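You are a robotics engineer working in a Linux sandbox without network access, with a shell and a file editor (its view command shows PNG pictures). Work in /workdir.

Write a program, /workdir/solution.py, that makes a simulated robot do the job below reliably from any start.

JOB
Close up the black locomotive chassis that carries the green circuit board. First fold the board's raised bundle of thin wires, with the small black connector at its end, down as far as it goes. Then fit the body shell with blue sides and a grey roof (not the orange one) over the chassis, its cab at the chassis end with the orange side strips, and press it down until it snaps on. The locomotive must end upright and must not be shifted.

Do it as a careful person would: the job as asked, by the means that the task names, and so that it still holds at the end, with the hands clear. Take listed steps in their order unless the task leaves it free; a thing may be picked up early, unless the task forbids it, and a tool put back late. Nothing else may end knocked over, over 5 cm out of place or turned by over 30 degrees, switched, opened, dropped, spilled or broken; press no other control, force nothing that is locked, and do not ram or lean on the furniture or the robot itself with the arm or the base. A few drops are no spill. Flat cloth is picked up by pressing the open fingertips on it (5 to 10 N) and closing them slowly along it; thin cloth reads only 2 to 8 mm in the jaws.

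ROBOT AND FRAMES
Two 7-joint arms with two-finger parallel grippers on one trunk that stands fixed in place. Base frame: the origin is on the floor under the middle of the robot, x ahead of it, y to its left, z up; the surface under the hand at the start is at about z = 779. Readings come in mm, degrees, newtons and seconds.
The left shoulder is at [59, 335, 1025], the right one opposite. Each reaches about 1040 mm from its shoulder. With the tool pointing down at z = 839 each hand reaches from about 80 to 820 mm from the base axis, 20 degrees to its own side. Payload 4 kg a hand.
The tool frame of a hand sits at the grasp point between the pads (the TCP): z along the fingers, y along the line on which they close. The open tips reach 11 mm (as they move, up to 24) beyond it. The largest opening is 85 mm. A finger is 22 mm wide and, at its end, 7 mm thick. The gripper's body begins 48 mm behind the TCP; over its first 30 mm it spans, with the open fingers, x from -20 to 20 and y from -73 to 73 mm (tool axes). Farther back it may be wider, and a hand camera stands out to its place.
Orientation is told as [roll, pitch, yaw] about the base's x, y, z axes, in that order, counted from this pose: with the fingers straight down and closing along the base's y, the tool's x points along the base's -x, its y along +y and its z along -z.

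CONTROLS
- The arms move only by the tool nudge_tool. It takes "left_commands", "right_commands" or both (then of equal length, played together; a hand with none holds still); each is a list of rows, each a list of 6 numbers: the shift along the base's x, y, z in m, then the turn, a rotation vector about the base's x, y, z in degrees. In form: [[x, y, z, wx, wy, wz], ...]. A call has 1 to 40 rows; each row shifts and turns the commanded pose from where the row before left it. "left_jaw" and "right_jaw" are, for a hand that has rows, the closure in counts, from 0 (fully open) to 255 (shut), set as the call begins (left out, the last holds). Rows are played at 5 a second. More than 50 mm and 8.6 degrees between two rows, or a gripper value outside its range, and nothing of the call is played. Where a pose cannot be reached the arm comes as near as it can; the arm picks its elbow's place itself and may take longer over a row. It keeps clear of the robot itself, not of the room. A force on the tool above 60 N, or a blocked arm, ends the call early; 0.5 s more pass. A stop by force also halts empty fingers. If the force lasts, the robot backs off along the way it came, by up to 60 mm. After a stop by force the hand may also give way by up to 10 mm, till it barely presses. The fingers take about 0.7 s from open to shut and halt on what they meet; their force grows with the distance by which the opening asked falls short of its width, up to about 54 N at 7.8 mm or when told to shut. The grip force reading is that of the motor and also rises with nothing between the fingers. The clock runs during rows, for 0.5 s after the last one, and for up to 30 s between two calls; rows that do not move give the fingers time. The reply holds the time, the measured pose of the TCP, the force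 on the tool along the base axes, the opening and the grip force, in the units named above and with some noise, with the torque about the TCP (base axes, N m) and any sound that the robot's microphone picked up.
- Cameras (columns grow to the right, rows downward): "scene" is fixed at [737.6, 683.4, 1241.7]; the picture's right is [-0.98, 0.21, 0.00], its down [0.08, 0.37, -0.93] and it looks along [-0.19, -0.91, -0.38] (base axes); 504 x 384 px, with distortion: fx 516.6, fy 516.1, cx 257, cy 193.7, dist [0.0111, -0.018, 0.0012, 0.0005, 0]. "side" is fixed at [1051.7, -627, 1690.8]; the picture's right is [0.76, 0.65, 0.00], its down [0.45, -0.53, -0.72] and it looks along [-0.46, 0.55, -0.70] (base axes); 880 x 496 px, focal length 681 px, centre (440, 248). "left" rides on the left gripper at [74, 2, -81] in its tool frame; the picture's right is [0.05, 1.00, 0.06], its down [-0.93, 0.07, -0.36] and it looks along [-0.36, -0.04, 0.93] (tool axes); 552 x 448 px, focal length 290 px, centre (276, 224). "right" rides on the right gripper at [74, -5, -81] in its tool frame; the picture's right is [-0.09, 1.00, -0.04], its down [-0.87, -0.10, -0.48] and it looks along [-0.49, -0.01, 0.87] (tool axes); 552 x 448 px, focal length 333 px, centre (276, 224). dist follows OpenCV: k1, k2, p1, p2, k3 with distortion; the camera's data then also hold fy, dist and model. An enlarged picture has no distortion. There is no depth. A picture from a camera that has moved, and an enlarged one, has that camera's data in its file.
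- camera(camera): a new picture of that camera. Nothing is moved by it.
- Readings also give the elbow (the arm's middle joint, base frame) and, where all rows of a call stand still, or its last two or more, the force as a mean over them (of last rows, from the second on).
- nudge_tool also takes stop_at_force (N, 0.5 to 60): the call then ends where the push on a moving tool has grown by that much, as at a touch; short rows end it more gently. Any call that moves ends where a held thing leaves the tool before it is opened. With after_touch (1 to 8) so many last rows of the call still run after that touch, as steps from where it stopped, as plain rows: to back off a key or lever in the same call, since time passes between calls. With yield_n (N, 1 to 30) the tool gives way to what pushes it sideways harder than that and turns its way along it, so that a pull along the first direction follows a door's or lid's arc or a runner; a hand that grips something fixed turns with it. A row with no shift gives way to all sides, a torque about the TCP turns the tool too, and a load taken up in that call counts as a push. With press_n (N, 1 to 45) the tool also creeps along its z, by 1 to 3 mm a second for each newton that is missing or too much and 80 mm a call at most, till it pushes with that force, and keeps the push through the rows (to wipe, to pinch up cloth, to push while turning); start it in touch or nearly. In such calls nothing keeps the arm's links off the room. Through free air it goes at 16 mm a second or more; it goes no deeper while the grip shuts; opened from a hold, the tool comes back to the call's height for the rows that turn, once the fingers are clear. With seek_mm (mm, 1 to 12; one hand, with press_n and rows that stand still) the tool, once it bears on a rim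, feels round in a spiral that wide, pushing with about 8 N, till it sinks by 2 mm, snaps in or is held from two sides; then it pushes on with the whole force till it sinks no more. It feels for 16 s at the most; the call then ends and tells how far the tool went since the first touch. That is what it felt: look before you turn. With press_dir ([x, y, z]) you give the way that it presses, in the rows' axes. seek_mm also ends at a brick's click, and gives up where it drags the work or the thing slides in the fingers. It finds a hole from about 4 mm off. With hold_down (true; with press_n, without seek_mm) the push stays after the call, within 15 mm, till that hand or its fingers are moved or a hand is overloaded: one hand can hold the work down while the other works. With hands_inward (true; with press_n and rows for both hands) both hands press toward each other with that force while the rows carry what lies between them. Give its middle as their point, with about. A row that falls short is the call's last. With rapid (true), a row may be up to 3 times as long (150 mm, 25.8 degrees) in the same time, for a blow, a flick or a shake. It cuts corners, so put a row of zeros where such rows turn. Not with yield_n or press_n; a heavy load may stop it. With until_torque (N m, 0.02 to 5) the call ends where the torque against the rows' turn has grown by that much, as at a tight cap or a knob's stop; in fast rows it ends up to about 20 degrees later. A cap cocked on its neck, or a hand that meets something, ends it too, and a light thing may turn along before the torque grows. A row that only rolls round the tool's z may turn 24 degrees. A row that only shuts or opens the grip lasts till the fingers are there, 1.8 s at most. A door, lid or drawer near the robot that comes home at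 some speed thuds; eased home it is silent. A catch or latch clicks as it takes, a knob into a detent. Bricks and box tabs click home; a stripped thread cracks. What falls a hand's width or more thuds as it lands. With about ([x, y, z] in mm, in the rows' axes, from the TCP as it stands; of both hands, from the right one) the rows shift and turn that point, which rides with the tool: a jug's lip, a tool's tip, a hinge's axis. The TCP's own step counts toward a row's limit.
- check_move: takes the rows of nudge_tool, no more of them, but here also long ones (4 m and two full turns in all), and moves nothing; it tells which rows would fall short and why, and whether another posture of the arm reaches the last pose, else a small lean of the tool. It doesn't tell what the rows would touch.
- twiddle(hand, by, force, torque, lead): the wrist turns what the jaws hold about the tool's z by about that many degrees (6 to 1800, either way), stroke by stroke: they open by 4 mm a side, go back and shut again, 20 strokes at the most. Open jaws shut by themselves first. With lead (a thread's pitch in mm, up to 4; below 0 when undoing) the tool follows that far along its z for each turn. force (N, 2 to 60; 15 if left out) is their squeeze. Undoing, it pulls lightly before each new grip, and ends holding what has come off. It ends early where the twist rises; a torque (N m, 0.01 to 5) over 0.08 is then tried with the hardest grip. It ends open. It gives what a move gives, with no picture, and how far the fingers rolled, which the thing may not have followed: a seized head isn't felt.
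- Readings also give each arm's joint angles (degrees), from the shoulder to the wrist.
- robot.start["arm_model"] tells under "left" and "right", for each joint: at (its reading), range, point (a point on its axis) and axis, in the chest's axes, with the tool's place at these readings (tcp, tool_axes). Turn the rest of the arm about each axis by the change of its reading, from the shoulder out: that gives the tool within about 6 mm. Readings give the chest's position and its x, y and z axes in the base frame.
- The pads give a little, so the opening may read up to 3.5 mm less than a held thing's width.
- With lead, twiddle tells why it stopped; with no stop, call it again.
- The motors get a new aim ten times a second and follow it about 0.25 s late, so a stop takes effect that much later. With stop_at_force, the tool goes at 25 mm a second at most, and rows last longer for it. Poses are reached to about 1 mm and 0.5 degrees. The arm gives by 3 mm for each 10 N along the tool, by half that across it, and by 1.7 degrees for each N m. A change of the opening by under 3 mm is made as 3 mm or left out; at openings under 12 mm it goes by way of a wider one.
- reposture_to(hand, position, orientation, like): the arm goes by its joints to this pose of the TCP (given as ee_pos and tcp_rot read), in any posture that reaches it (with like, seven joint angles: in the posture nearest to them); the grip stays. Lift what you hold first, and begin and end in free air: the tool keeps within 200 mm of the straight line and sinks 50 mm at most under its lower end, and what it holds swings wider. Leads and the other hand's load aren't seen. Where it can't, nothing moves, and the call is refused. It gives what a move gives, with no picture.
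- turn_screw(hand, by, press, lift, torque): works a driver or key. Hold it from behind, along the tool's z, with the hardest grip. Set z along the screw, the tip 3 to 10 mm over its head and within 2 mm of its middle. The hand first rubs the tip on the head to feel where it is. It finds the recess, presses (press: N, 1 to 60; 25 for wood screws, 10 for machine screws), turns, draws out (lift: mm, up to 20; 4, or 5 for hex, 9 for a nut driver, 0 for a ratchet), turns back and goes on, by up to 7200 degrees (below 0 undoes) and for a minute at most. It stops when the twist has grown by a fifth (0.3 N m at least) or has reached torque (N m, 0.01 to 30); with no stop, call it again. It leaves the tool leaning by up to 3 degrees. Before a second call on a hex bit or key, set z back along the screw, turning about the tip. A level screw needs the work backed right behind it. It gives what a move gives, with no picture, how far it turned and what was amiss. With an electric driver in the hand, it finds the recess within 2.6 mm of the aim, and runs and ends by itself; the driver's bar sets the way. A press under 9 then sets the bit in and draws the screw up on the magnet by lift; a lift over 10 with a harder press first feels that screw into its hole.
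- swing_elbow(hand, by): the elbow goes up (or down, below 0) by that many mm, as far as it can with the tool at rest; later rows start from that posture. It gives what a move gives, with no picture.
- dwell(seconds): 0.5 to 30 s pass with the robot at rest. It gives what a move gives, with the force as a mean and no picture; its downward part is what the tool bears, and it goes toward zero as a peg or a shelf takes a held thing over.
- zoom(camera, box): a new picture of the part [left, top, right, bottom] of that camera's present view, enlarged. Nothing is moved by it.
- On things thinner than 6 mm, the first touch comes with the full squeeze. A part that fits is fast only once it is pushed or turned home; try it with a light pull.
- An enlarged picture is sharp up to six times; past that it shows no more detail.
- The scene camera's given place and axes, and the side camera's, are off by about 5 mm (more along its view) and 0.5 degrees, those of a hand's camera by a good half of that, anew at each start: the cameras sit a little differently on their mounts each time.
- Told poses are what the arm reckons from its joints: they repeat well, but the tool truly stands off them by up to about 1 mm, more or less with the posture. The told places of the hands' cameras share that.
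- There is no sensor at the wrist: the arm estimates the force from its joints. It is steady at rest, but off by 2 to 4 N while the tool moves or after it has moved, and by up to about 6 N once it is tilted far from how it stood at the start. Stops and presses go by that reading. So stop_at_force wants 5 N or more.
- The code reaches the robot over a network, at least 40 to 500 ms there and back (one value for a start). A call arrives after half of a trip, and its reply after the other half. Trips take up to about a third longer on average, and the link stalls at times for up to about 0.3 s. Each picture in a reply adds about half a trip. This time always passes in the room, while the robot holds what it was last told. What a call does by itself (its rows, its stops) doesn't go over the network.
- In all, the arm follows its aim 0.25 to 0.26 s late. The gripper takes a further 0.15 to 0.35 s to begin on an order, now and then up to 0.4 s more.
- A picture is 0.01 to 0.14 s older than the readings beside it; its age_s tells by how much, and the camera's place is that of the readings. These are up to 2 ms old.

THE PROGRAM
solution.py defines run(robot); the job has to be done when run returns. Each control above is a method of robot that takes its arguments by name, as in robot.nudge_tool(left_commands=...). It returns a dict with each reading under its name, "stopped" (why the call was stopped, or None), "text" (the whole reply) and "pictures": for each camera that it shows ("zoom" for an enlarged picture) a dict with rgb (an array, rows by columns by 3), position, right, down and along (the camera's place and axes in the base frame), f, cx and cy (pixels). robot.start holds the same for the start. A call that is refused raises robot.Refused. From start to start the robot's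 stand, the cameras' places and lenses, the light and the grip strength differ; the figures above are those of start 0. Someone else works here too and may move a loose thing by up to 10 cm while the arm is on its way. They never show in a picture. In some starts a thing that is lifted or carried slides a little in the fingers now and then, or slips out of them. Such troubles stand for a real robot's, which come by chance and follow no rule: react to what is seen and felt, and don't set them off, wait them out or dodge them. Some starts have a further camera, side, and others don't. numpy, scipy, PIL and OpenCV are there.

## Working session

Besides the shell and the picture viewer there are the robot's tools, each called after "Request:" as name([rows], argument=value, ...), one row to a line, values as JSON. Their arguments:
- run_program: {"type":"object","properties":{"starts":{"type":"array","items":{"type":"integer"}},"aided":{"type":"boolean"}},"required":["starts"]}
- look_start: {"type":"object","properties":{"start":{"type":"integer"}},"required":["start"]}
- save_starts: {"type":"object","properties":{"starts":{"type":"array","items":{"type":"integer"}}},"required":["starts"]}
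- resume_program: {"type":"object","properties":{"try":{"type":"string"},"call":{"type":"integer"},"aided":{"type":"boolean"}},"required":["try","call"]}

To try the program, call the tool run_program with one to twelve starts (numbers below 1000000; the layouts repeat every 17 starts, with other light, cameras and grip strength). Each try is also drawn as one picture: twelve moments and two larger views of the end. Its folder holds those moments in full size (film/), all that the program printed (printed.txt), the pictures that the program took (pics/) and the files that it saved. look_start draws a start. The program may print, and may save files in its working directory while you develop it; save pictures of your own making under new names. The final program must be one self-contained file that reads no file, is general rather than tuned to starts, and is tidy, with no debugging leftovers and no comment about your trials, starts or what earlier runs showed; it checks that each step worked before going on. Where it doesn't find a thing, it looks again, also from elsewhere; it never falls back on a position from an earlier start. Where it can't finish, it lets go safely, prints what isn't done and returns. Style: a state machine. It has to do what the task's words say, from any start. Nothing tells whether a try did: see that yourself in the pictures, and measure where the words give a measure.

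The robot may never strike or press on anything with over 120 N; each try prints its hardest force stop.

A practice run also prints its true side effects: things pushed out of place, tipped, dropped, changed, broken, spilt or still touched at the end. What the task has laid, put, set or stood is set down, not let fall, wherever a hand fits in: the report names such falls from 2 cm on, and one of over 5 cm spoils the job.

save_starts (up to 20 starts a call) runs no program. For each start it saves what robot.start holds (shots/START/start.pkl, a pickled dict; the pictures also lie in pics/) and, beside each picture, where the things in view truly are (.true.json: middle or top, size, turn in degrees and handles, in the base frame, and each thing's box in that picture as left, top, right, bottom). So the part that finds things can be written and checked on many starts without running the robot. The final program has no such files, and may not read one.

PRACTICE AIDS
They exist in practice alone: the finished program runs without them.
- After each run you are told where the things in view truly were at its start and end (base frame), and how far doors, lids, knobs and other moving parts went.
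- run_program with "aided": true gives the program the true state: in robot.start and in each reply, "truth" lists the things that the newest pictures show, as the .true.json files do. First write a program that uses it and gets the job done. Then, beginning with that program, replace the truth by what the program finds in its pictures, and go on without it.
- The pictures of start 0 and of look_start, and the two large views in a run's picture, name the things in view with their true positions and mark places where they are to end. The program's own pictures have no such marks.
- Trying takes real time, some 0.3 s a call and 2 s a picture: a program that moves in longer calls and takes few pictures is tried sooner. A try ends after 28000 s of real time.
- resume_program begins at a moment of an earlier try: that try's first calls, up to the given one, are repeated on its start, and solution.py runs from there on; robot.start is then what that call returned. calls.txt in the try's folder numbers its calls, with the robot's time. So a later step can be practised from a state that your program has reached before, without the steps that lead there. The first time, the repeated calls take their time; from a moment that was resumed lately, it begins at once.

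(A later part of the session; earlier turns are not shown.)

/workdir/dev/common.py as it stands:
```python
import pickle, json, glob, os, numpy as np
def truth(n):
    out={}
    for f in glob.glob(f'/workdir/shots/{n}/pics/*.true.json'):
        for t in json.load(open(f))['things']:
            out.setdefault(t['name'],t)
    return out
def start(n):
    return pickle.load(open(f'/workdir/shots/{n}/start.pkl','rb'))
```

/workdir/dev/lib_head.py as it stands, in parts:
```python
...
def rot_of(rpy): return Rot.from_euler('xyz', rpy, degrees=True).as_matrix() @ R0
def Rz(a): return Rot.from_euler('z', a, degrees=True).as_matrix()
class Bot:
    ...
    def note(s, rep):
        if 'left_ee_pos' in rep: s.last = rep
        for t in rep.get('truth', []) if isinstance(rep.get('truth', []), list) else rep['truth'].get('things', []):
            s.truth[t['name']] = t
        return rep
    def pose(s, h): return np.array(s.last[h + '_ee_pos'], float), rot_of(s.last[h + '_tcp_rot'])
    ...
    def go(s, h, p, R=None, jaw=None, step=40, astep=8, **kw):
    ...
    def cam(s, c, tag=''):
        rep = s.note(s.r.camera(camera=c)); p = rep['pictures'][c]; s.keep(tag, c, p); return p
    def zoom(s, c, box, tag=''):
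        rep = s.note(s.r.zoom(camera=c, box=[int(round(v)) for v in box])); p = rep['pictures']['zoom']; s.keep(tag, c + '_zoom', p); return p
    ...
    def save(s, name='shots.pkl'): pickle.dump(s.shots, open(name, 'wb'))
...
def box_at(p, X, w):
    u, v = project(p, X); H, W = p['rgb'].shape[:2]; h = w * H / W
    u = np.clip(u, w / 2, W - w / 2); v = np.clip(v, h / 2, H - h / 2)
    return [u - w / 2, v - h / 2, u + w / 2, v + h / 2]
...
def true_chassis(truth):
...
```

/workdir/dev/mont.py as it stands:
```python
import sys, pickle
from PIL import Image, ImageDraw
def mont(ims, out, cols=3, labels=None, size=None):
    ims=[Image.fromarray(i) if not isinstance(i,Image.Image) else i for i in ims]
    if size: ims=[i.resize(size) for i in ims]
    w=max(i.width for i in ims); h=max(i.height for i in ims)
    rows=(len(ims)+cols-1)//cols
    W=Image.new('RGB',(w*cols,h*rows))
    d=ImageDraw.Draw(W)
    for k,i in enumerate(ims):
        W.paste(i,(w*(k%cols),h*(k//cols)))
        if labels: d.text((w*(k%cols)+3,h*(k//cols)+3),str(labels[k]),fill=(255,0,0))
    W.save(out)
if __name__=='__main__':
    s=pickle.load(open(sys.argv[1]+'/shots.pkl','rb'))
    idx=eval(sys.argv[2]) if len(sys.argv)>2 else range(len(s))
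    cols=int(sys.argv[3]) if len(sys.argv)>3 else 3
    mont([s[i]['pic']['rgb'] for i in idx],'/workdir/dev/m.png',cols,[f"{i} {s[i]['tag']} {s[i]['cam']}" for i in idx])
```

View /workdir/dev/m.png

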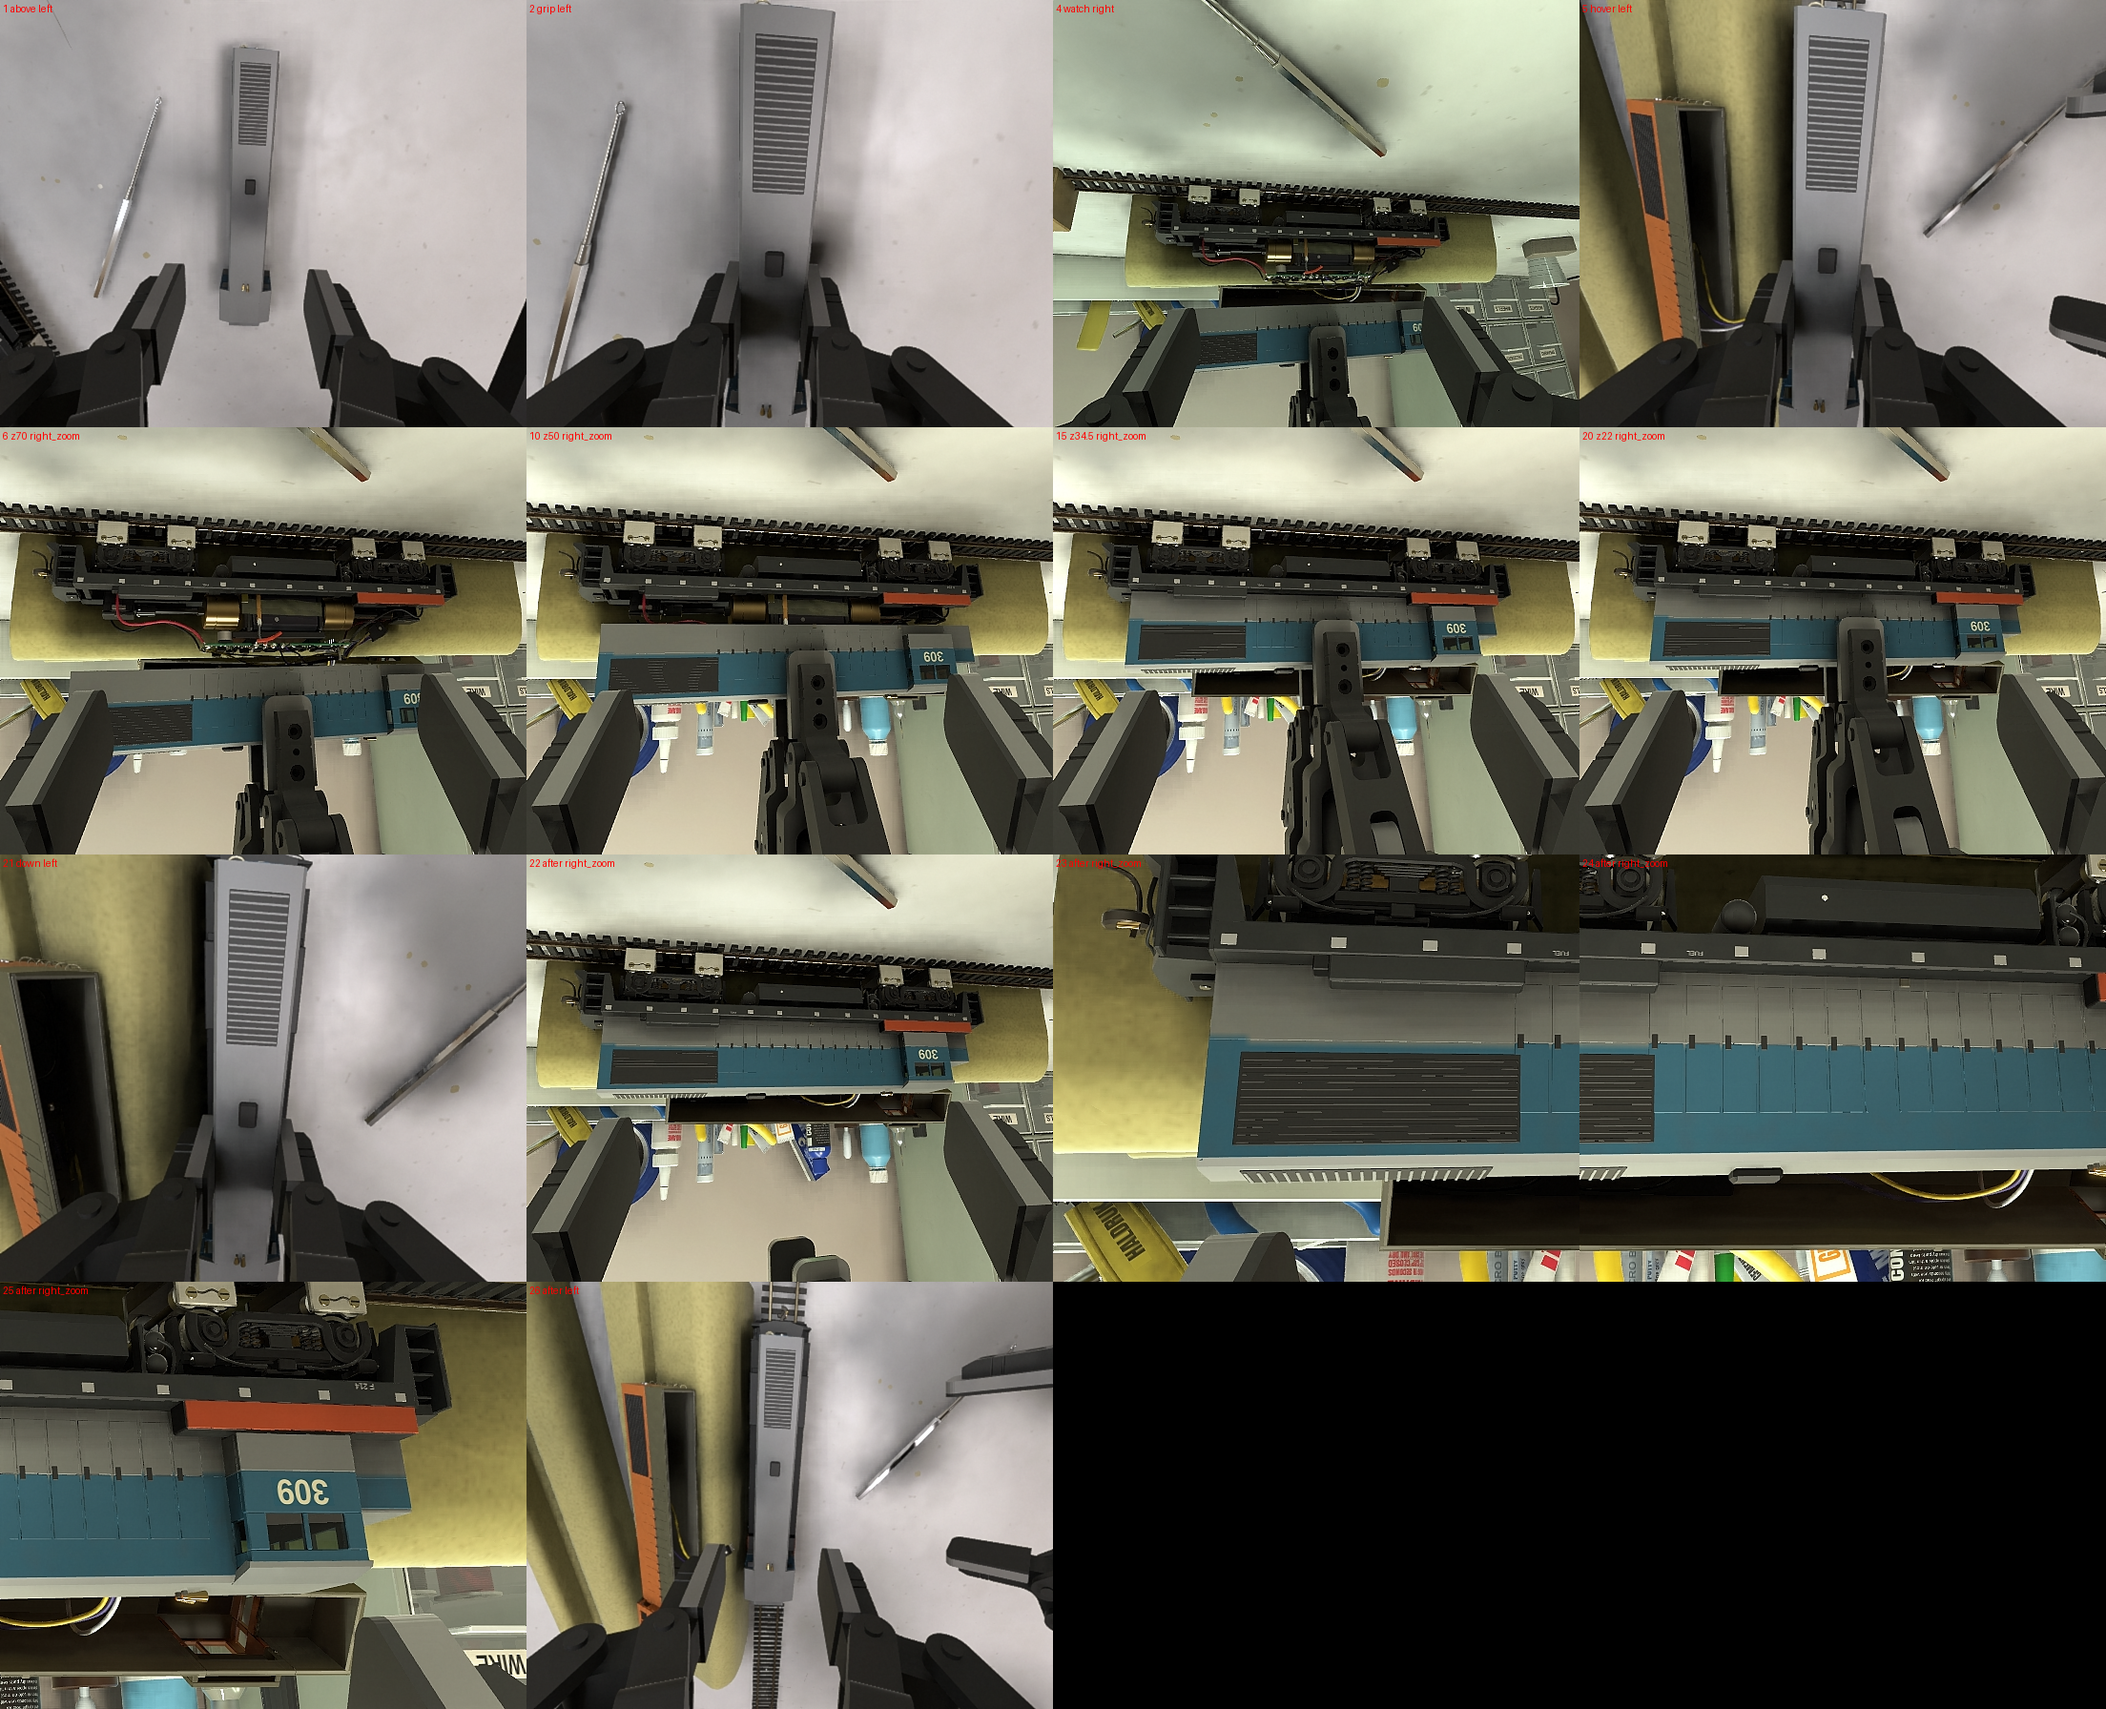

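```bash
cd /workdir && sed -n 1,22p runs/005_start1/calls.txt; cat dev/lib_head.py > solution.py; cat >> solution.py <<'E'
def run(robot):
    b = Bot(robot)
    b.cam('right')
    C, yaw = np.array([650.18, 38.24, 814.09]), 100.136; A = Rz(yaw)
    b.quiet = True
    for dx, dy, da in [(0,0,0),(0,1,0),(0,-1,0),(0,2,0),(0,-2,0),(0,3,0),(0,-3,0),(1.5,0,0),(-1.5,0,0),(3,0,0),(-3,0,0),(5,0,0),(-5,0,0),(0,0,1),(0,0,-1),(0,0,2)]:
        R = rot_of([0, 0, yaw + da])
        b.go('left', C + A @ [2.7 + dx, dy, 74], R, step=10)
        out = []
        for z in (58, 48, 42, 38):
            rep = b.go('left', C + A @ [2.7 + dx, dy, z], R, step=3, stop_at_force=5)
            out.append(f"{(A.T @ (b.pose('left')[0] - C)).round(1)} F{(A.T @ rep['left_force']).round(1)}")
            if rep['stopped']: break
        b.cam('right')
        sh = b.truth['blue spare shell']
        c2, y2 = true_chassis(b.truth)
        print((dx, dy, da), ' | '.join(out), (A.T @ (sh['centre'] - C)).round(1), sh['tilt'], (A.T @ (c2 - C)).round(1), round(y2 - yaw, 2))
        b.go('left', C + A @ [2.7 + dx, dy, 78], R, step=6)
E
```

```text
1 2.2 s nudge_tool
2 3.2 s nudge_tool
3 5.8 s nudge_tool
4 7.5 s nudge_tool
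5 7.7 s camera
6 11.1 s nudge_tool
7 11.2 s camera
8 13.0 s nudge_tool
9 14.9 s nudge_tool
10 15.0 s camera
11 16.9 s nudge_tool
12 17.0 s camera
13 19.6 s nudge_tool
14 23.1 s nudge_tool
15 23.2 s camera
16 23.4 s camera
17 24.4 s nudge_tool
18 25.5 s dwell
19 25.6 s zoom
20 26.7 s nudge_tool
21 27.8 s dwell
22 27.9 s zoom
```

Request:
resume_program(try="005_start1", call=16, aided=true)

```text
start 1: the program ran to its end; ended at 121 s after 87 calls; force stops 0; side effects: spare shell is still touched; picture: runs/006_start1/film.png
truly, at the start (base frame, mm): wire harness middle [643.0, 89.0, 845.0], turned to -40.0 degrees (shut -100.0, open 0.0); locomotive chassis middle [650.0, 38.0, 814.0], turned -80.0 degrees; blue spare shell middle [453.0, -21.0, 792.0], turned -96.0 degrees; harness socket middle [641.0, 102.0, 851.0], turned to -25.0 degrees (shut -25.0, open 90.0); steel probe middle [539.0, -22.0, 777.0], turned -117.0 degrees; rear coupler middle [669.0, -67.0, 802.0], turned to 0.0 degrees (shut 0.0, open 18.0); sound decoder middle [650.0, 41.0, 834.0], turned -80.0 degrees; rear truck swivel middle [661.0, -22.0, 805.0], turned to -0.0 degrees (shut 0.0, open 9.0); rear truck middle [661.0, -25.0, 801.0], turned to 0.0 degrees (shut 0.0, open 4.0); front truck swivel middle [638.0, 104.0, 805.0], turned to -0.0 degrees (shut 0.0, open 9.0); front truck middle [638.0, 107.0, 801.0], turned to -0.0 degrees (shut 0.0, open 4.0); five-pin plug middle [675.0, 90.0, 833.0], turned -63.0 degrees; rear truck leading wheelset middle [658.0, -7.0, 796.0], turned to 0.0 degrees (shut 0.0, open 360.0); motor flywheel middle [649.0, 43.0, 819.0], turned to 0.0 degrees (shut 0.0, open 360.0); roller stand middle [664.0, -38.0, 784.0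], turned -80.0 degrees; headlight lead middle [700.0, 99.0, 843.0]
truly, at the end (base frame, mm): wire harness middle [644.0, 86.0, 835.0], turned to -99.0 degrees (shut -100.0, open 0.0); locomotive chassis middle [651.0, 37.0, 814.0], turned -80.0 degrees; blue spare shell middle [650.0, 41.0, 867.0], turned -78.0 degrees; sound decoder middle [650.0, 40.0, 834.0], turned -80.0 degrees; orange motor lead middle [643.0, 32.0, 833.0], turned to -0.0 degrees (shut 0.0, open 40.0); motor flywheel middle [650.0, 42.0, 819.0], turned to 5.6 degrees (shut 0.0, open 360.0); five-pin plug middle [675.0, 90.0, 833.0], turned -63.0 degrees; rear lamp lead middle [705.0, 77.0, 837.0]; harness socket middle [642.0, 98.0, 828.0], turned to -24.9 degrees (shut -25.0, open 90.0); speaker lead middle [710.0, 75.0, 839.0]; headlight lead middle [700.0, 99.0, 843.0]; locomotive shell middle [714.0, 80.0, 839.0], turned -81.0 degrees; steel probe middle [539.0, -22.0, 777.0], turned -117.0 degrees; boxed speaker middle [731.0, 17.0, 832.0], turned -81.0 degrees; front truck swivel middle [639.0, 103.0, 805.0], turned to 0.0 degrees (shut 0.0, open 9.0); front truck trailing wheelset middle [642.0, 88.0, 796.0], turned to 0.4 degrees (shut 0.0, open 360.0)
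truly, parts that move: wire harness turns from -100 (shut) to 0 (open) degrees: -40 at the start, -99.1 to -40 on the way, -99 at the end; harness socket turns from -25 (shut) to 90 (open) degrees: -25 at the start, -25 to -24.9 on the way, -24.9 at the end; rear coupler turns from 0 (shut) to 18 (open) degrees: 0 at the start, 0 to 0 on the way, 0 at the end; rear truck swivel turns from 0 (shut) to 9 (open) degrees: -0 at the start, -0.2 to 0.1 on the way, 0.1 at the end; rear truck turns from 0 (shut) to 4 (open) degrees: 0 at the start, 0 to 0 on the way, 0 at the end; front truck swivel turns from 0 (shut) to 9 (open) degrees: -0 at the start, -0.8 to -0 on the way, 0 at the end; front truck turns from 0 (shut) to 4 (open) degrees: -0 at the start, -0 to -0 on the way, -0 at the end; rear truck leading wheelset turns from 0 (shut) to 360 (open) degrees: 0 at the start, 0 to 0.4 on the way, 0.4 at the end
4] | [ 1.5 -0.2 41.1] F[-1.2 -0.9  1.5] | [ 1.  -0.1 37.4] F[-0.8 -0.8  2.4] [ 0.8  0.  17.9] 0 [-0.7  0.1 -2.8] -0.08
(3, 0, 0) [ 5.2  0.4 56.8] F[ 0.5 -1.1  2.5] | [ 5.2  0.4 46.4] F[-0.2 -1.1  1.7] | [ 4.8  0.  41.2] F[-0.8 -2.   1.9] | [ 5.6  0.6 37. ] F[-0.8 -1.1  2. ] [ 5.9  0.1 16.9] 0 [-0.7  0.1 -2.2] 0.06
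(-3, 0, 0) [-0.2  0.5 56.2] F[-0.3 -1.4  2.4] | [-0.6  0.4 46.8] F[-0.3 -1.2  1.9] | [-0.4  0.4 40.9] F[-1.2 -0.8  1.1] | [-0.8 -0.2 38.8] F[-0.5 -0.7  4.7] [-0.2  0.2 15.9] 0 [-1.3  0.  -1.9] 0.17
(5, 0, 0) [ 7.2  0.1 56.4] F[ 0.4 -0.4  1.3] | [ 7.1  0.1 46.1] F[-0.6 -0.2  1.6] | [ 7.   0.1 40. ] F[-0.1 -1.   1.8] | [ 6.9  0.1 37.9] F[-1.3 -1.1  4.7] [ 6.9 -0.  14.9] 0 [-1.4  0.2 -1.9] 0.18
STOP stopped in row 6 (left hand): the force on the tool changed by as much as was asked; the commanded pose now lies on the row's line, as far along as the tool got
   !! stopped in row 6 (left hand): the force on the tool changed by as much as was asked; the commanded pose now lies on the row's line, as far along as the tool got
(-5, 0, 0) [-2.7  0.1 60.1] F[-1.4 -0.5  1.6] [-2.3 -0.4 37.9] 0 [-1.5  0.2 -1.9] 0.12
STOP stopped in row 2 (left hand): the force on the tool changed by as much as was asked; the commanded pose now lies on the row's line, as far along as the tool got
   !! stopped in row 2 (left hand): the force on the tool changed by as much as was asked; the commanded pose now lies on the row's line, as far along as the tool got
(0, 0, 1) [ 2.8  0.4 58.9] F[ 0.6 -0.3  2.2] | [ 3.2 -0.2 48.6] F[-0.7  0.2  2.7] | [ 2.7  0.1 47. ] F[-0.8 -0.2  2.8] [ 2.7 -0.3 20.9] 0 [-1.6 -0.  -1.9] 0.16
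STOP stopped in row 4 (left hand): the force on the tool changed by as much as was asked; the commanded pose now lies on the row's line, as far along as the tool got
   !! stopped in row 4 (left hand): the force on the tool changed by as much as was asked; the commanded pose now lies on the row's line, as far along as the tool got
(0, 0, -1) [ 2.8  0.1 57.2] F[-0.3 -0.4  2.8] | [ 3.3 -0.1 55.1] F[-1.2 -0.6  1.9] [ 2.7 -0.3 28.9] 1 [-1.6 -0.  -1.9] 0.16
STOP stopped in row 6 (left hand): the force on the tool changed by as much as was asked; the commanded pose now lies on the row's line, as far along as the tool got
   !! stopped in row 6 (left hand): the force on the tool changed by as much as was asked; the commanded pose now lies on the row's line, as far along as the tool got
(0, 0, 2) [ 2.2  0.1 64. ] F[-1.  -0.2  1.4] [ 1.8 -0.1 37.9] 1 [-1.6 -0.2 -1.9] 0.08
```

```bash
cd /workdir && cat runs/006*/printed.txt | cut -c1-450
```

```text
STOP stopped in row 6 (left hand): the force on the tool changed by as much as was asked; the commanded pose now lies on the row's line, as far along as the tool got
   !! stopped in row 6 (left hand): the force on the tool changed by as much as was asked; the commanded pose now lies on the row's line, as far along as the tool got
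(0, 0, 0) [ 2.9 -0.8 60.8] F[-0.2 -0.2  3.8] [ 2.7 -0.3 40.9] 0 [-0.3  0.1 -3. ] -0.16
(0, 1, 0) [ 2.6  1.1 57.3] F[-0.7 -0.1  3.3] | [ 3.1  1.6 46.7] F[-0.1 -0.7  2.2] | [ 2.8  1.4 40.8] F[ 0.4 -0.8  3. ] | [ 2.5  1.5 40.2] F[ 0.8 -0.7  6.3] [ 3.1  1.7 19.9] 0 [-0.3  0.4 -3. ] -0.09
STOP stopped in row 3 (left hand): the force on the tool changed by as much as was asked; the commanded pose now lies on the row's line, as far along as the tool got
   !! stopped in row 3 (left hand): the force on the tool changed by as much as was asked; the commanded pose now lies on the row's line, as far along as the tool got
(0, -1, 0) [ 2.7 -0.8 60.6] F[0.1 0.5 6.7] | [ 2.5 -1.1 60.7] F[-0.7 -0.8  2.6] [ 2.6 -1.3 40.9] 0 [-0.3  0.1 -3. ] -0.16
STOP stopped in row 6 (left hand): the force on the tool changed by as much as was asked; the commanded pose now lies on the row's line, as far along as the tool got
   !! stopped in row 6 (left hand): the force on the tool changed by as much as was asked; the commanded pose now lies on the row's line, as far along as the tool got
(0, 2, 0) [ 3.1  2.  62.9] F[ 0.8 -0.7  3.2] [ 3.1  1.7 42.9] 0 [-0.3  0.1 -3. ] -0.16
STOP stopped in row 6 (left hand): the force on the tool changed by as much as was asked; the commanded pose now lies on the row's line, as far along as the tool got
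   !! stopped in row 6 (left hand): the force on the tool changed by as much as was asked; the commanded pose now lies on the row's line, as far along as the tool got
(0, -2, 0) [ 2.4 -2.2 60.6] F[ 0.6 -2.2  2.2] [ 2.4 -2.3 40.9] 0 [-0.3  0.1 -3. ] -0.16
STOP stopped in row 6 (left hand): the force on the tool changed by as much as was asked; the commanded pose now lies on the row's line, as far along as the tool got
   !! stopped in row 6 (left hand): the force on the tool changed by as much as was asked; the commanded pose now lies on the row's line, as far along as the tool got
(0, 3, 0) [ 3.   3.3 62.6] F[ 0.3 -0.6  1.7] [ 3.5  3.6 42.9] 0 [-0.3  0.1 -3. ] -0.16
STOP stopped in row 6 (left hand): the force on the tool changed by as much as was asked; the commanded pose now lies on the row's line, as far along as the tool got
   !! stopped in row 6 (left hand): the force on the tool changed by as much as was asked; the commanded pose now lies on the row's line, as far along as the tool got
(0, -3, 0) [ 2.7 -2.7 61. ] F[-0.5 -0.6  2.9] [ 3.4 -2.5 40.9] 0 [-0.3  0.1 -3. ] -0.16
(1.5, 0, 0) [ 3.5  0.1 58.1] F[-0.6 -0.3  2.4] | [ 3.6  0.6 47.5] F[-0.2 -0.7  1.1] | [ 3.6  0.3 41.6] F[-0.3 -0.2  2.5] | [ 3.6  0.1 37.9] F[ 0.1 -0.7  1.8] [ 3.9  0.5 17.9] 0 [-0.3  0.1 -2.8] -0.16
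(-1.5, 0, 0) [ 0.9  0.9 57.7] F[ 0.1 -0.2  2. ] | [ 0.8  0.5 47.3] F[-0.  -0.6  1.4] | [ 1.5 -0.2 41.1] F[-1.2 -0.9  1.5] | [ 1.  -0.1 37.4] F[-0.8 -0.8  2.4] [ 0.8  0.  17.9] 0 [-0.7  0.1 -2.8] -0.08
(3, 0, 0) [ 5.2  0.4 56.8] F[ 0.5 -1.1  2.5] | [ 5.2  0.4 46.4] F[-0.2 -1.1  1.7] | [ 4.8  0.  41.2] F[-0.8 -2.   1.9] | [ 5.6  0.6 37. ] F[-0.8 -1.1  2. ] [ 5.9  0.1 16.9] 0 [-0.7  0.1 -2.2] 0.06
(-3, 0, 0) [-0.2  0.5 56.2] F[-0.3 -1.4  2.4] | [-0.6  0.4 46.8] F[-0.3 -1.2  1.9] | [-0.4  0.4 40.9] F[-1.2 -0.8  1.1] | [-0.8 -0.2 38.8] F[-0.5 -0.7  4.7] [-0.2  0.2 15.9] 0 [-1.3  0.  -1.9] 0.17
(5, 0, 0) [ 7.2  0.1 56.4] F[ 0.4 -0.4  1.3] | [ 7.1  0.1 46.1] F[-0.6 -0.2  1.6] | [ 7.   0.1 40. ] F[-0.1 -1.   1.8] | [ 6.9  0.1 37.9] F[-1.3 -1.1  4.7] [ 6.9 -0.  14.9] 0 [-1.4  0.2 -1.9] 0.18
STOP stopped in row 6 (left hand): the force on the tool changed by as much as was asked; the commanded pose now lies on the row's line, as far along as the tool got
   !! stopped in row 6 (left hand): the force on the tool changed by as much as was asked; the commanded pose now lies on the row's line, as far along as the tool got
(-5, 0, 0) [-2.7  0.1 60.1] F[-1.4 -0.5  1.6] [-2.3 -0.4 37.9] 0 [-1.5  0.2 -1.9] 0.12
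STOP stopped in row 2 (left hand): the force on the tool changed by as much as was asked; the commanded pose now lies on the row's line, as far along as the tool got
   !! stopped in row 2 (left hand): the force on the tool changed by as much as was asked; the commanded pose now lies on the row's line, as far along as the tool got
(0, 0, 1) [ 2.8  0.4 58.9] F[ 0.6 -0.3  2.2] | [ 3.2 -0.2 48.6] F[-0.7  0.2  2.7] | [ 2.7  0.1 47. ] F[-0.8 -0.2  2.8] [ 2.7 -0.3 20.9] 0 [-1.6 -0.  -1.9] 0.16
STOP stopped in row 4 (left hand): the force on the tool changed by as much as was asked; the commanded pose now lies on the row's line, as far along as the tool got
   !! stopped in row 4 (left hand): the force on the tool changed by as much as was asked; the commanded pose now lies on the row's line, as far along as the tool got
(0, 0, -1) [ 2.8  0.1 57.2] F[-0.3 -0.4  2.8] | [ 3.3 -0.1 55.1] F[-1.2 -0.6  1.9] [ 2.7 -0.3 28.9] 1 [-1.6 -0.  -1.9] 0.16
STOP stopped in row 6 (left hand): the force on the tool changed by as much as was asked; the commanded pose now lies on the row's line, as far along as the tool got
   !! stopped in row 6 (left hand): the force on the tool changed by as much as was asked; the commanded pose now lies on the row's line, as far along as the tool got
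(0, 0, 2) [ 2.2  0.1 64. ] F[-1.  -0.2  1.4] [ 1.8 -0.1 37.9] 1 [-1.6 -0.2 -1.9] 0.08
```

```bash
cd /workdir && python3 - <<'E'
import sys; sys.path.insert(0,'dev')
from common import *
from mont import mont
mont([start(n)['pictures']['side']['rgb'] for n in range(17)][:15],'dev/m.png',3,list(range(17)),size=(660,372))
E
```

```text
(no output)
```

View /workdir/dev/m.png

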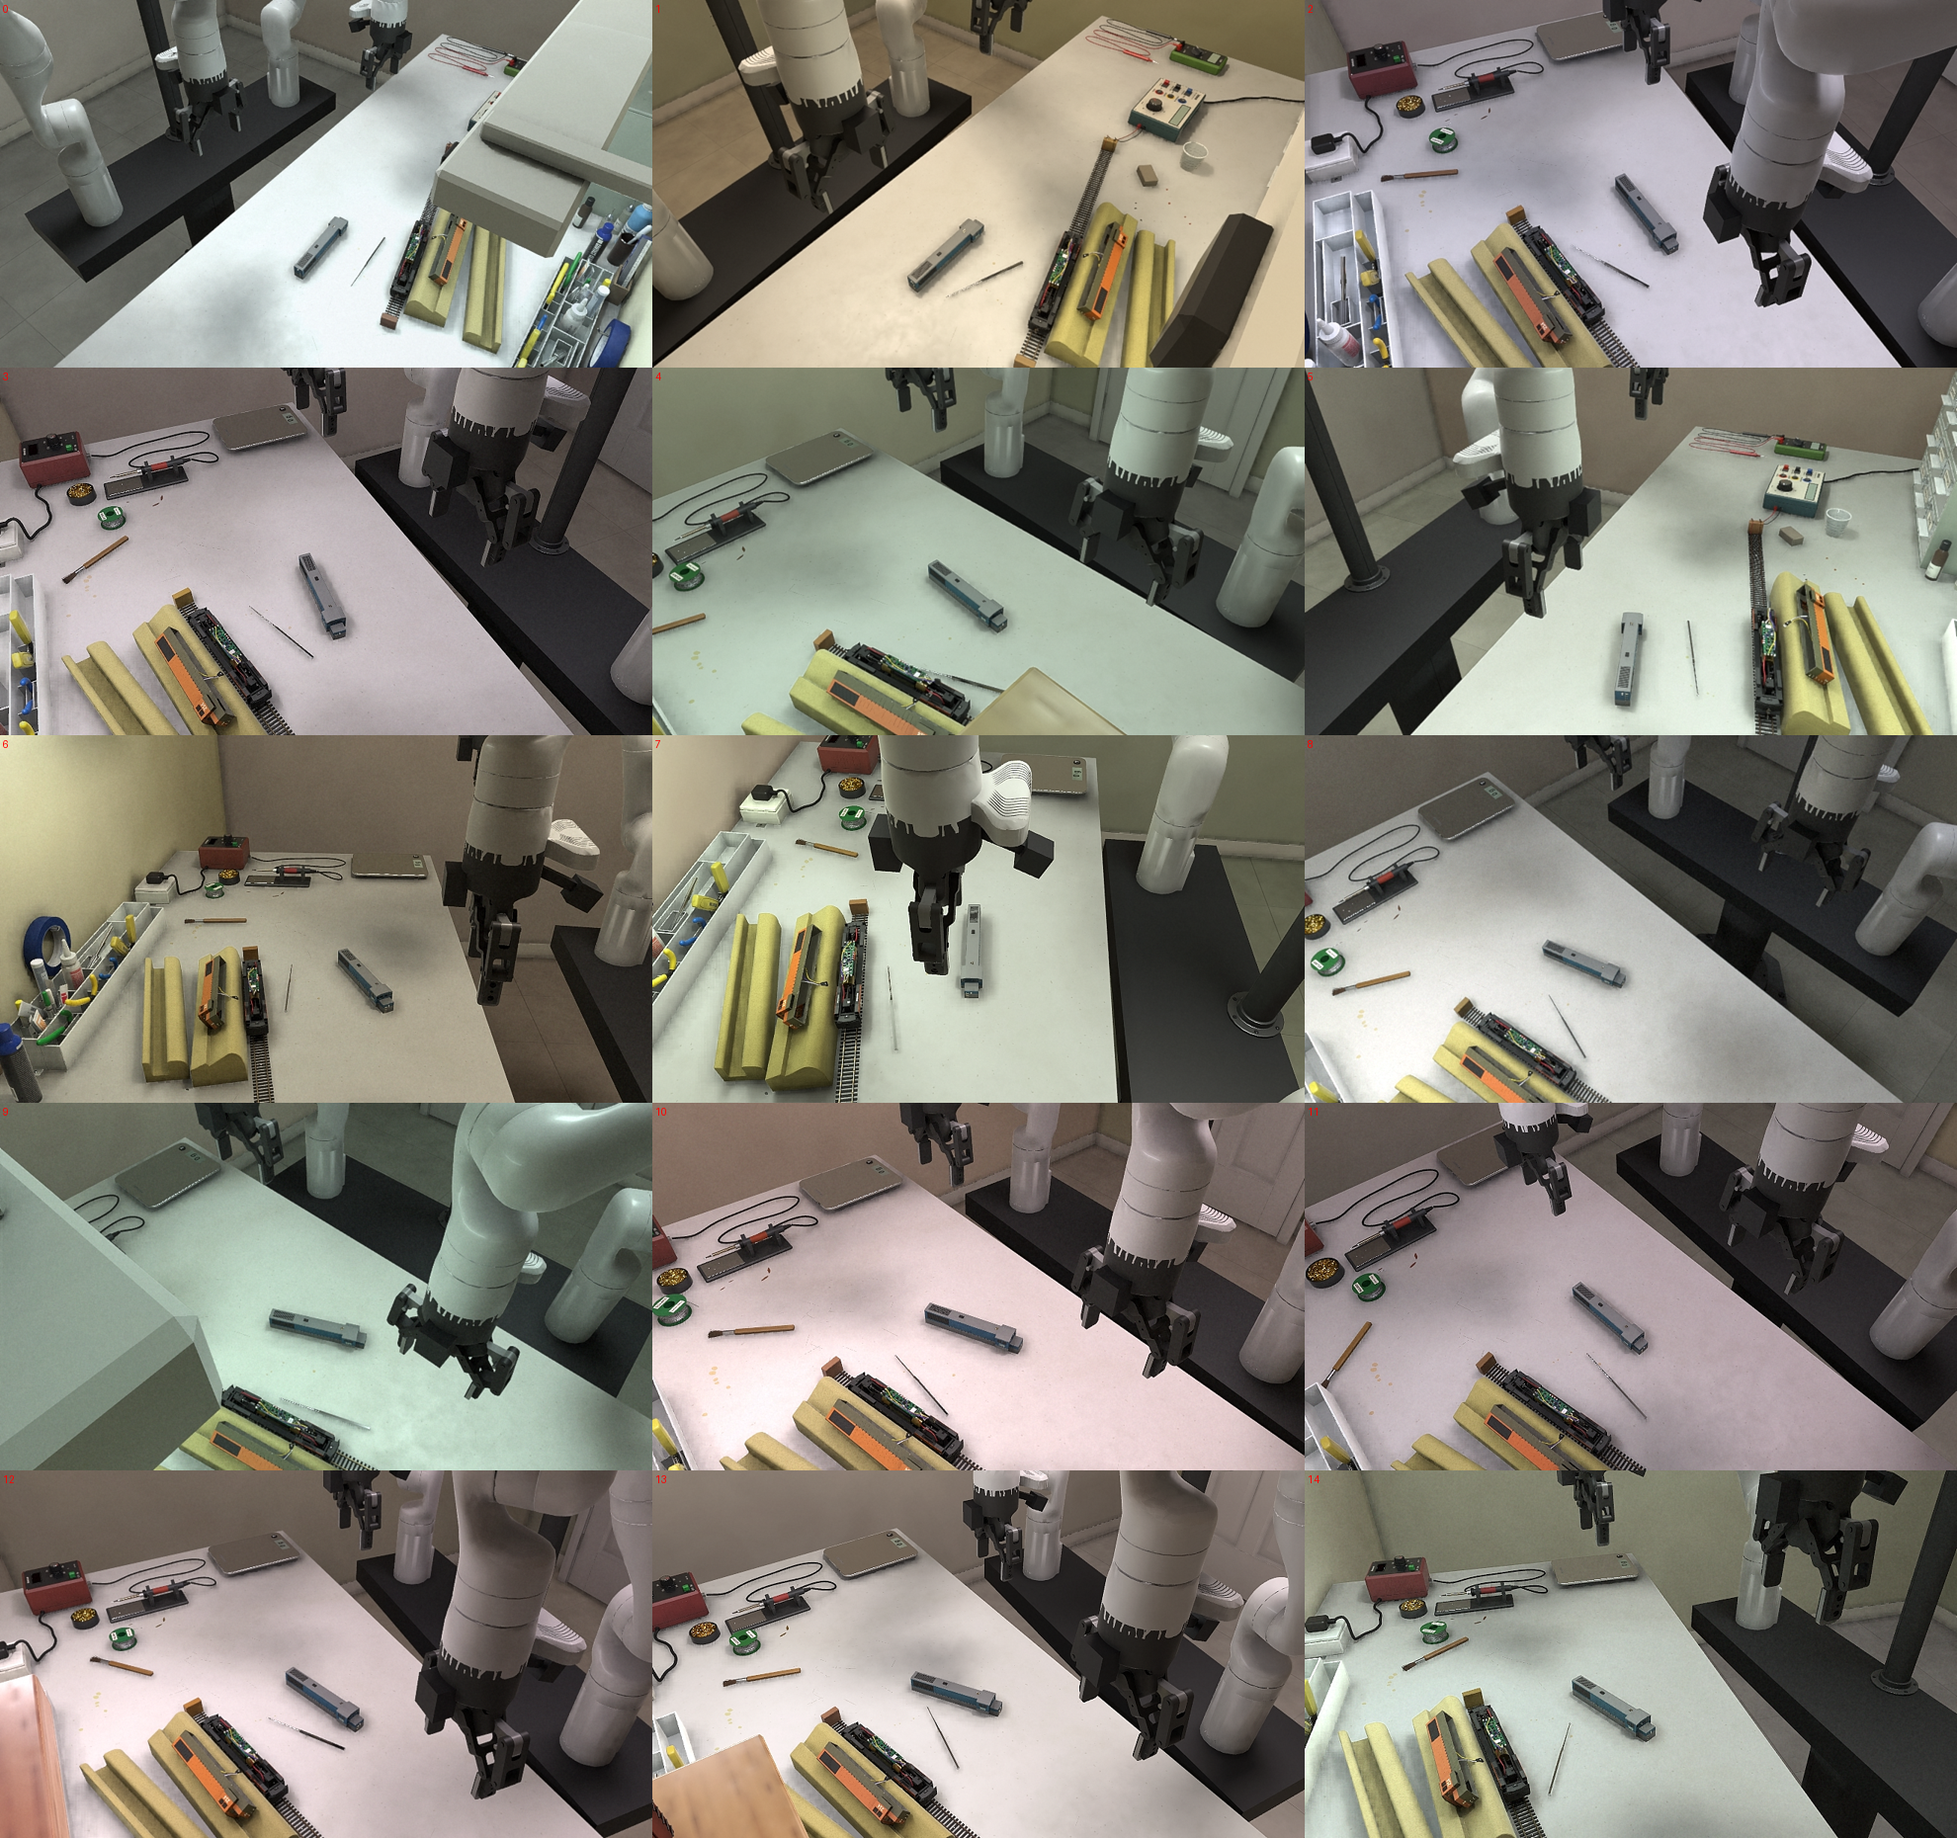

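```bash
cd /workdir && cat dev/lib_head.py > solution.py; cat >> solution.py <<'E'
def run(robot):
    b = Bot(robot)
    C, yaw = true_chassis(b.truth); A = Rz(yaw)
    sh = b.truth['blue spare shell']; S = np.array(sh['centre']); syaw = sh['yaw'] + 180; B = Rz(syaw)
    b.go('right', [330, -420, 1100])
    p = robot.start['pictures']['left']; P, R = b.pose('left')
    cam = R.T @ (p['position'] - P); along = R.T @ p['along']; down = R.T @ p['down']
    def view(O, M, a, lean, dist, tag, off=(0, 0, 0)):
        R = M @ Rz(a) @ rot_of([0, lean, 0])
        b.go('left', O + M @ np.array(off, float) - R @ (cam + dist * along), R)
        b.note(robot.dwell(seconds=0.5))
        p = b.cam('left', tag)
        for x in (-68, 0, 68):
            X = O + M @ [x, 0, 5]
            b.zoom('left', box_at(p, X, min(400, 100 * p['f'] / ((X - p['position']) @ p['along']))), tag)
    view(C, A, -90, -30, 190, 'ch')
    view(C, A, -90, 0, 210, 'ch')
    view(C, A, -50, -30, 200, 'ch')
    view(C, A, 0, 25, 200, 'ch', (20, 0, 0))
    view(C, A, 0, 25, 200, 'ch', (20, 70, 0))
    view(C, A, 0, 35, 210, 'ch', (20, -70, 0))
    view(C, A, 0, 0, 210, 'ch', (20, 40, 0))
    view(S, B, 0, 0, 200, 'sh', (-20, 50, 0))
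    view(S, B, 0, 25, 190, 'sh', (20, 0, 0))
    view(S, B, 0, 25, 190, 'sh', (20, -80, 0))
    view(S, B, 0, 50, 200, 'sh', (20, -30, 0))
    view(S, B, -50, -10, 200, 'sh')
    view(S, B, -90, 0, 200, 'sh')
    view(S, B, -90, -30, 200, 'sh')
    b.save()
E
```

```text
(no output)
```

Request:
run_program(starts=[3], aided=true)

```text
start 3: the program ran to its end; ended at 80 s after 85 calls; force stops 0; side effects: none; picture: runs/007_start3/film.png
truly, at the start (base frame, mm): wire harness middle [661.0, 68.0, 853.0], turned to -40.0 degrees (shut -100.0, open 0.0); locomotive chassis middle [669.0, 17.0, 822.0], turned -79.0 degrees; blue spare shell middle [474.0, -39.0, 800.0], turned -96.0 degrees; steel probe middle [570.0, -6.0, 785.0], turned -70.0 degrees; sound decoder middle [668.0, 20.0, 842.0], turned -79.0 degrees; harness socket middle [659.0, 80.0, 859.0], turned to -25.0 degrees (shut -25.0, open 90.0); motor flywheel middle [668.0, 22.0, 827.0], turned to 0.0 degrees (shut 0.0, open 360.0); rear truck swivel middle [680.0, -43.0, 813.0], turned to -0.0 degrees (shut 0.0, open 9.0); rear truck middle [681.0, -46.0, 809.0], turned to 0.0 degrees (shut 0.0, open 4.0); roller stand middle [683.0, -59.0, 792.0], turned -79.0 degrees; front truck middle [655.0, 86.0, 810.0], turned to -0.0 degrees (shut 0.0, open 4.0); roller stand middle [677.0, -28.0, 792.0], turned -79.0 degrees; five-pin plug middle [693.0, 70.0, 841.0], turned -62.0 degrees; roller stand middle [653.0, 98.0, 792.0], turned -79.0 degrees; headlight lead middle [718.0, 79.0, 851.0]; rear lamp lead middle [723.0, 57.0, 845.0]
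truly, at the end (base frame, mm): wire harness middle [661.0, 68.0, 853.0], turned to -40.0 degrees (shut -100.0, open 0.0); locomotive chassis middle [669.0, 17.0, 822.0], turned -79.0 degrees; blue spare shell middle [474.0, -39.0, 800.0], turned -96.0 degrees; steel probe middle [570.0, -6.0, 785.0], turned -70.0 degrees; sound decoder middle [668.0, 20.0, 842.0], turned -79.0 degrees; motor flywheel middle [668.0, 22.0, 827.0], turned to 0.0 degrees (shut 0.0, open 360.0); rear truck swivel middle [680.0, -43.0, 813.0], turned to -0.0 degrees (shut 0.0, open 9.0); harness socket middle [659.0, 80.0, 859.0], turned to -25.0 degrees (shut -25.0, open 90.0); rear truck middle [681.0, -46.0, 809.0], turned to 0.0 degrees (shut 0.0, open 4.0); roller stand middle [677.0, -28.0, 792.0], turned -79.0 degrees; front truck middle [655.0, 86.0, 810.0], turned to -0.0 degrees (shut 0.0, open 4.0); roller stand middle [659.0, 68.0, 792.0], turned -79.0 degrees; roller stand middle [683.0, -59.0, 792.0], turned -79.0 degrees; roller stand middle [653.0, 98.0, 792.0], turned -79.0 degrees; five-pin plug middle [693.0, 70.0, 841.0], turned -62.0 degrees; headlight lead middle [718.0, 79.0, 851.0]
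truly, parts that move: wire harness turns from -100 (shut) to 0 (open) degrees: -40 at the start, -40 to -40 on the way, -40 at the end; harness socket turns from -25 (shut) to 90 (open) degrees: -25 at the start, -25 to -25 on the way, -25 at the end; motor flywheel turns from 0 (shut) to 360 (open) degrees: 0 at the start, 0 to 0 on the way, 0 at the end; rear truck swivel turns from 0 (shut) to 9 (open) degrees: -0 at the start, -0 to -0 on the way, -0 at the end; rear truck turns from 0 (shut) to 4 (open) degrees: 0 at the start, 0 to 0 on the way, 0 at the end; front truck turns from 0 (shut) to 4 (open) degrees: -0 at the start, -0 to -0 on the way, -0 at the end; kitchen scale tare button slides from 0 (shut) to 2 (open) mm: -0 at the start, -0 to -0 on the way, -0 at the end; orange motor lead turns from 0 (shut) to 40 (open) degrees: 0 at the start, 0 to 0 on the way, 0 at the end
go right [ 330 -420 1100] -> [331.1, -419.5, 1100.1] [0.0, 0.0, 0.0] F [0.7, 1.7, 0.4] w 85.2 t 5.0 []
go left [626.1   1.5 894.3] -> [626.3, 2.1, 894.1] [0.0, -30.0, 11.1] F [-1.5, -0.6, -0.4] w 85.2 t 8.6 []
go left [658.4   7.5 924.8] -> [658.5, 7.8, 924.7] [0.1, 0.0, 10.9] F [-1.2, -2.7, 1.3] w 85.2 t 14.3 []
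go left [641.  -28.8 899.7] -> [640.7, -29.5, 899.2] [0.0, -30.2, 50.7] F [-1.3, 0.1, -0.9] w 85.2 t 19.8 []
go left [665.9  70.6 910.3] -> [665.8, 69.7, 910.7] [-0.2, 25.0, 100.7] F [-0.4, 0.6, -0.9] w 85.2 t 25.9 []
go left [597.1  57.2 910.3] -> [596.3, 56.8, 910.2] [-0.4, 25.0, 100.8] F [-0.2, -0.3, -0.1] w 85.2 t 30.3 []
go left [731.6  99.8 913.1] -> [731.2, 98.9, 912.9] [0.0, 35.1, 100.9] F [-0.4, -0.2, -1.1] w 85.2 t 35.2 []
go left [635.2  19.  924.8] -> [634.3, 18.1, 924.9] [-0.3, 0.3, 101.0] F [-1.6, 0.4, -1.1] w 85.2 t 40.4 []
go left [428.8 -61.7 893.6] -> [427.7, -62.9, 893.3] [-0.2, -0.1, 83.8] F [-2.7, -0.3, -1.6] w 85.2 t 45.7 []
go left [486.9  13.2 877.9] -> [486.3, 12.2, 877.6] [0.2, 24.9, 84.1] F [-0.9, -0.1, 0.0] w 85.2 t 50.7 []
go left [566.4   4.8 877.9] -> [566.4, 3.7, 877.8] [0.0, 24.9, 83.9] F [-1.9, -0.1, -1.5] w 85.2 t 55.2 []
go left [520.3  43.6 865.7] -> [520.0, 42.5, 866.5] [-0.5, 50.2, 83.6] F [0.4, -0.7, -2.1] w 85.2 t 60.3 []
go left [458.7 -58.3 890.9] -> [458.3, -59.7, 890.9] [0.0, -10.0, 34.1] F [-0.9, 0.2, 0.1] w 85.2 t 66.4 []
go left [465.9 -45.7 893.6] -> [465.3, -47.5, 892.8] [-0.2, 0.2, -6.0] F [-0.8, -0.6, -0.7] w 85.2 t 71.7 []
go left [420.4 -40.9 877.4] -> [420.7, -42.2, 878.4] [-0.1, -29.8, -5.8] F [-1.2, 0.1, 0.4] w 85.2 t 76.6 []
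```

Request:
save_starts(starts=[17,18,19,20,21,22,23,24,25,26,27,28,29,30,31,32,33,34,35,36])

```text
shots/17: start.pkl, pics/000_scene.true.json, pics/000_right.true.json, pics/000_left.true.json, pics/000_side.true.json
shots/18: start.pkl, pics/000_scene.true.json, pics/000_right.true.json, pics/000_left.true.json, pics/000_side.true.json
shots/19: start.pkl, pics/000_scene.true.json, pics/000_right.true.json, pics/000_left.true.json, pics/000_side.true.json
shots/20: start.pkl, pics/000_scene.true.json, pics/000_right.true.json, pics/000_left.true.json, pics/000_side.true.json
shots/21: start.pkl, pics/000_scene.true.json, pics/000_right.true.json, pics/000_left.true.json, pics/000_side.true.json
shots/22: start.pkl, pics/000_scene.true.json, pics/000_right.true.json, pics/000_left.true.json, pics/000_side.true.json
shots/23: start.pkl, pics/000_scene.true.json, pics/000_right.true.json, pics/000_left.true.json, pics/000_side.true.json
shots/24: start.pkl, pics/000_scene.true.json, pics/000_right.true.json, pics/000_left.true.json, pics/000_side.true.json
shots/25: start.pkl, pics/000_scene.true.json, pics/000_right.true.json, pics/000_left.true.json, pics/000_side.true.json
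shots/26: start.pkl, pics/000_scene.true.json, pics/000_right.true.json, pics/000_left.true.json, pics/000_side.true.json
shots/27: start.pkl, pics/000_scene.true.json, pics/000_right.true.json, pics/000_left.true.json, pics/000_side.true.json
shots/28: start.pkl, pics/000_scene.true.json, pics/000_right.true.json, pics/000_left.true.json, pics/000_side.true.json
shots/29: start.pkl, pics/000_scene.true.json, pics/000_right.true.json, pics/000_left.true.json, pics/000_side.true.json
shots/30: start.pkl, pics/000_scene.true.json, pics/000_right.true.json, pics/000_left.true.json, pics/000_side.true.json
shots/31: start.pkl, pics/000_scene.true.json, pics/000_right.true.json, pics/000_left.true.json, pics/000_side.true.json
shots/32: start.pkl, pics/000_scene.true.json, pics/000_right.true.json, pics/000_left.true.json, pics/000_side.true.json
shots/33: start.pkl, pics/000_scene.true.json, pics/000_right.true.json, pics/000_left.true.json, pics/000_side.true.json
shots/34: start.pkl, pics/000_scene.true.json, pics/000_right.true.json, pics/000_left.true.json, pics/000_side.true.json
shots/35: start.pkl, pics/000_scene.true.json, pics/000_right.true.json, pics/000_left.true.json, pics/000_side.true.json
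shots/36: start.pkl, pics/000_scene.true.json, pics/000_right.true.json, pics/000_left.true.json, pics/000_side.true.json
```

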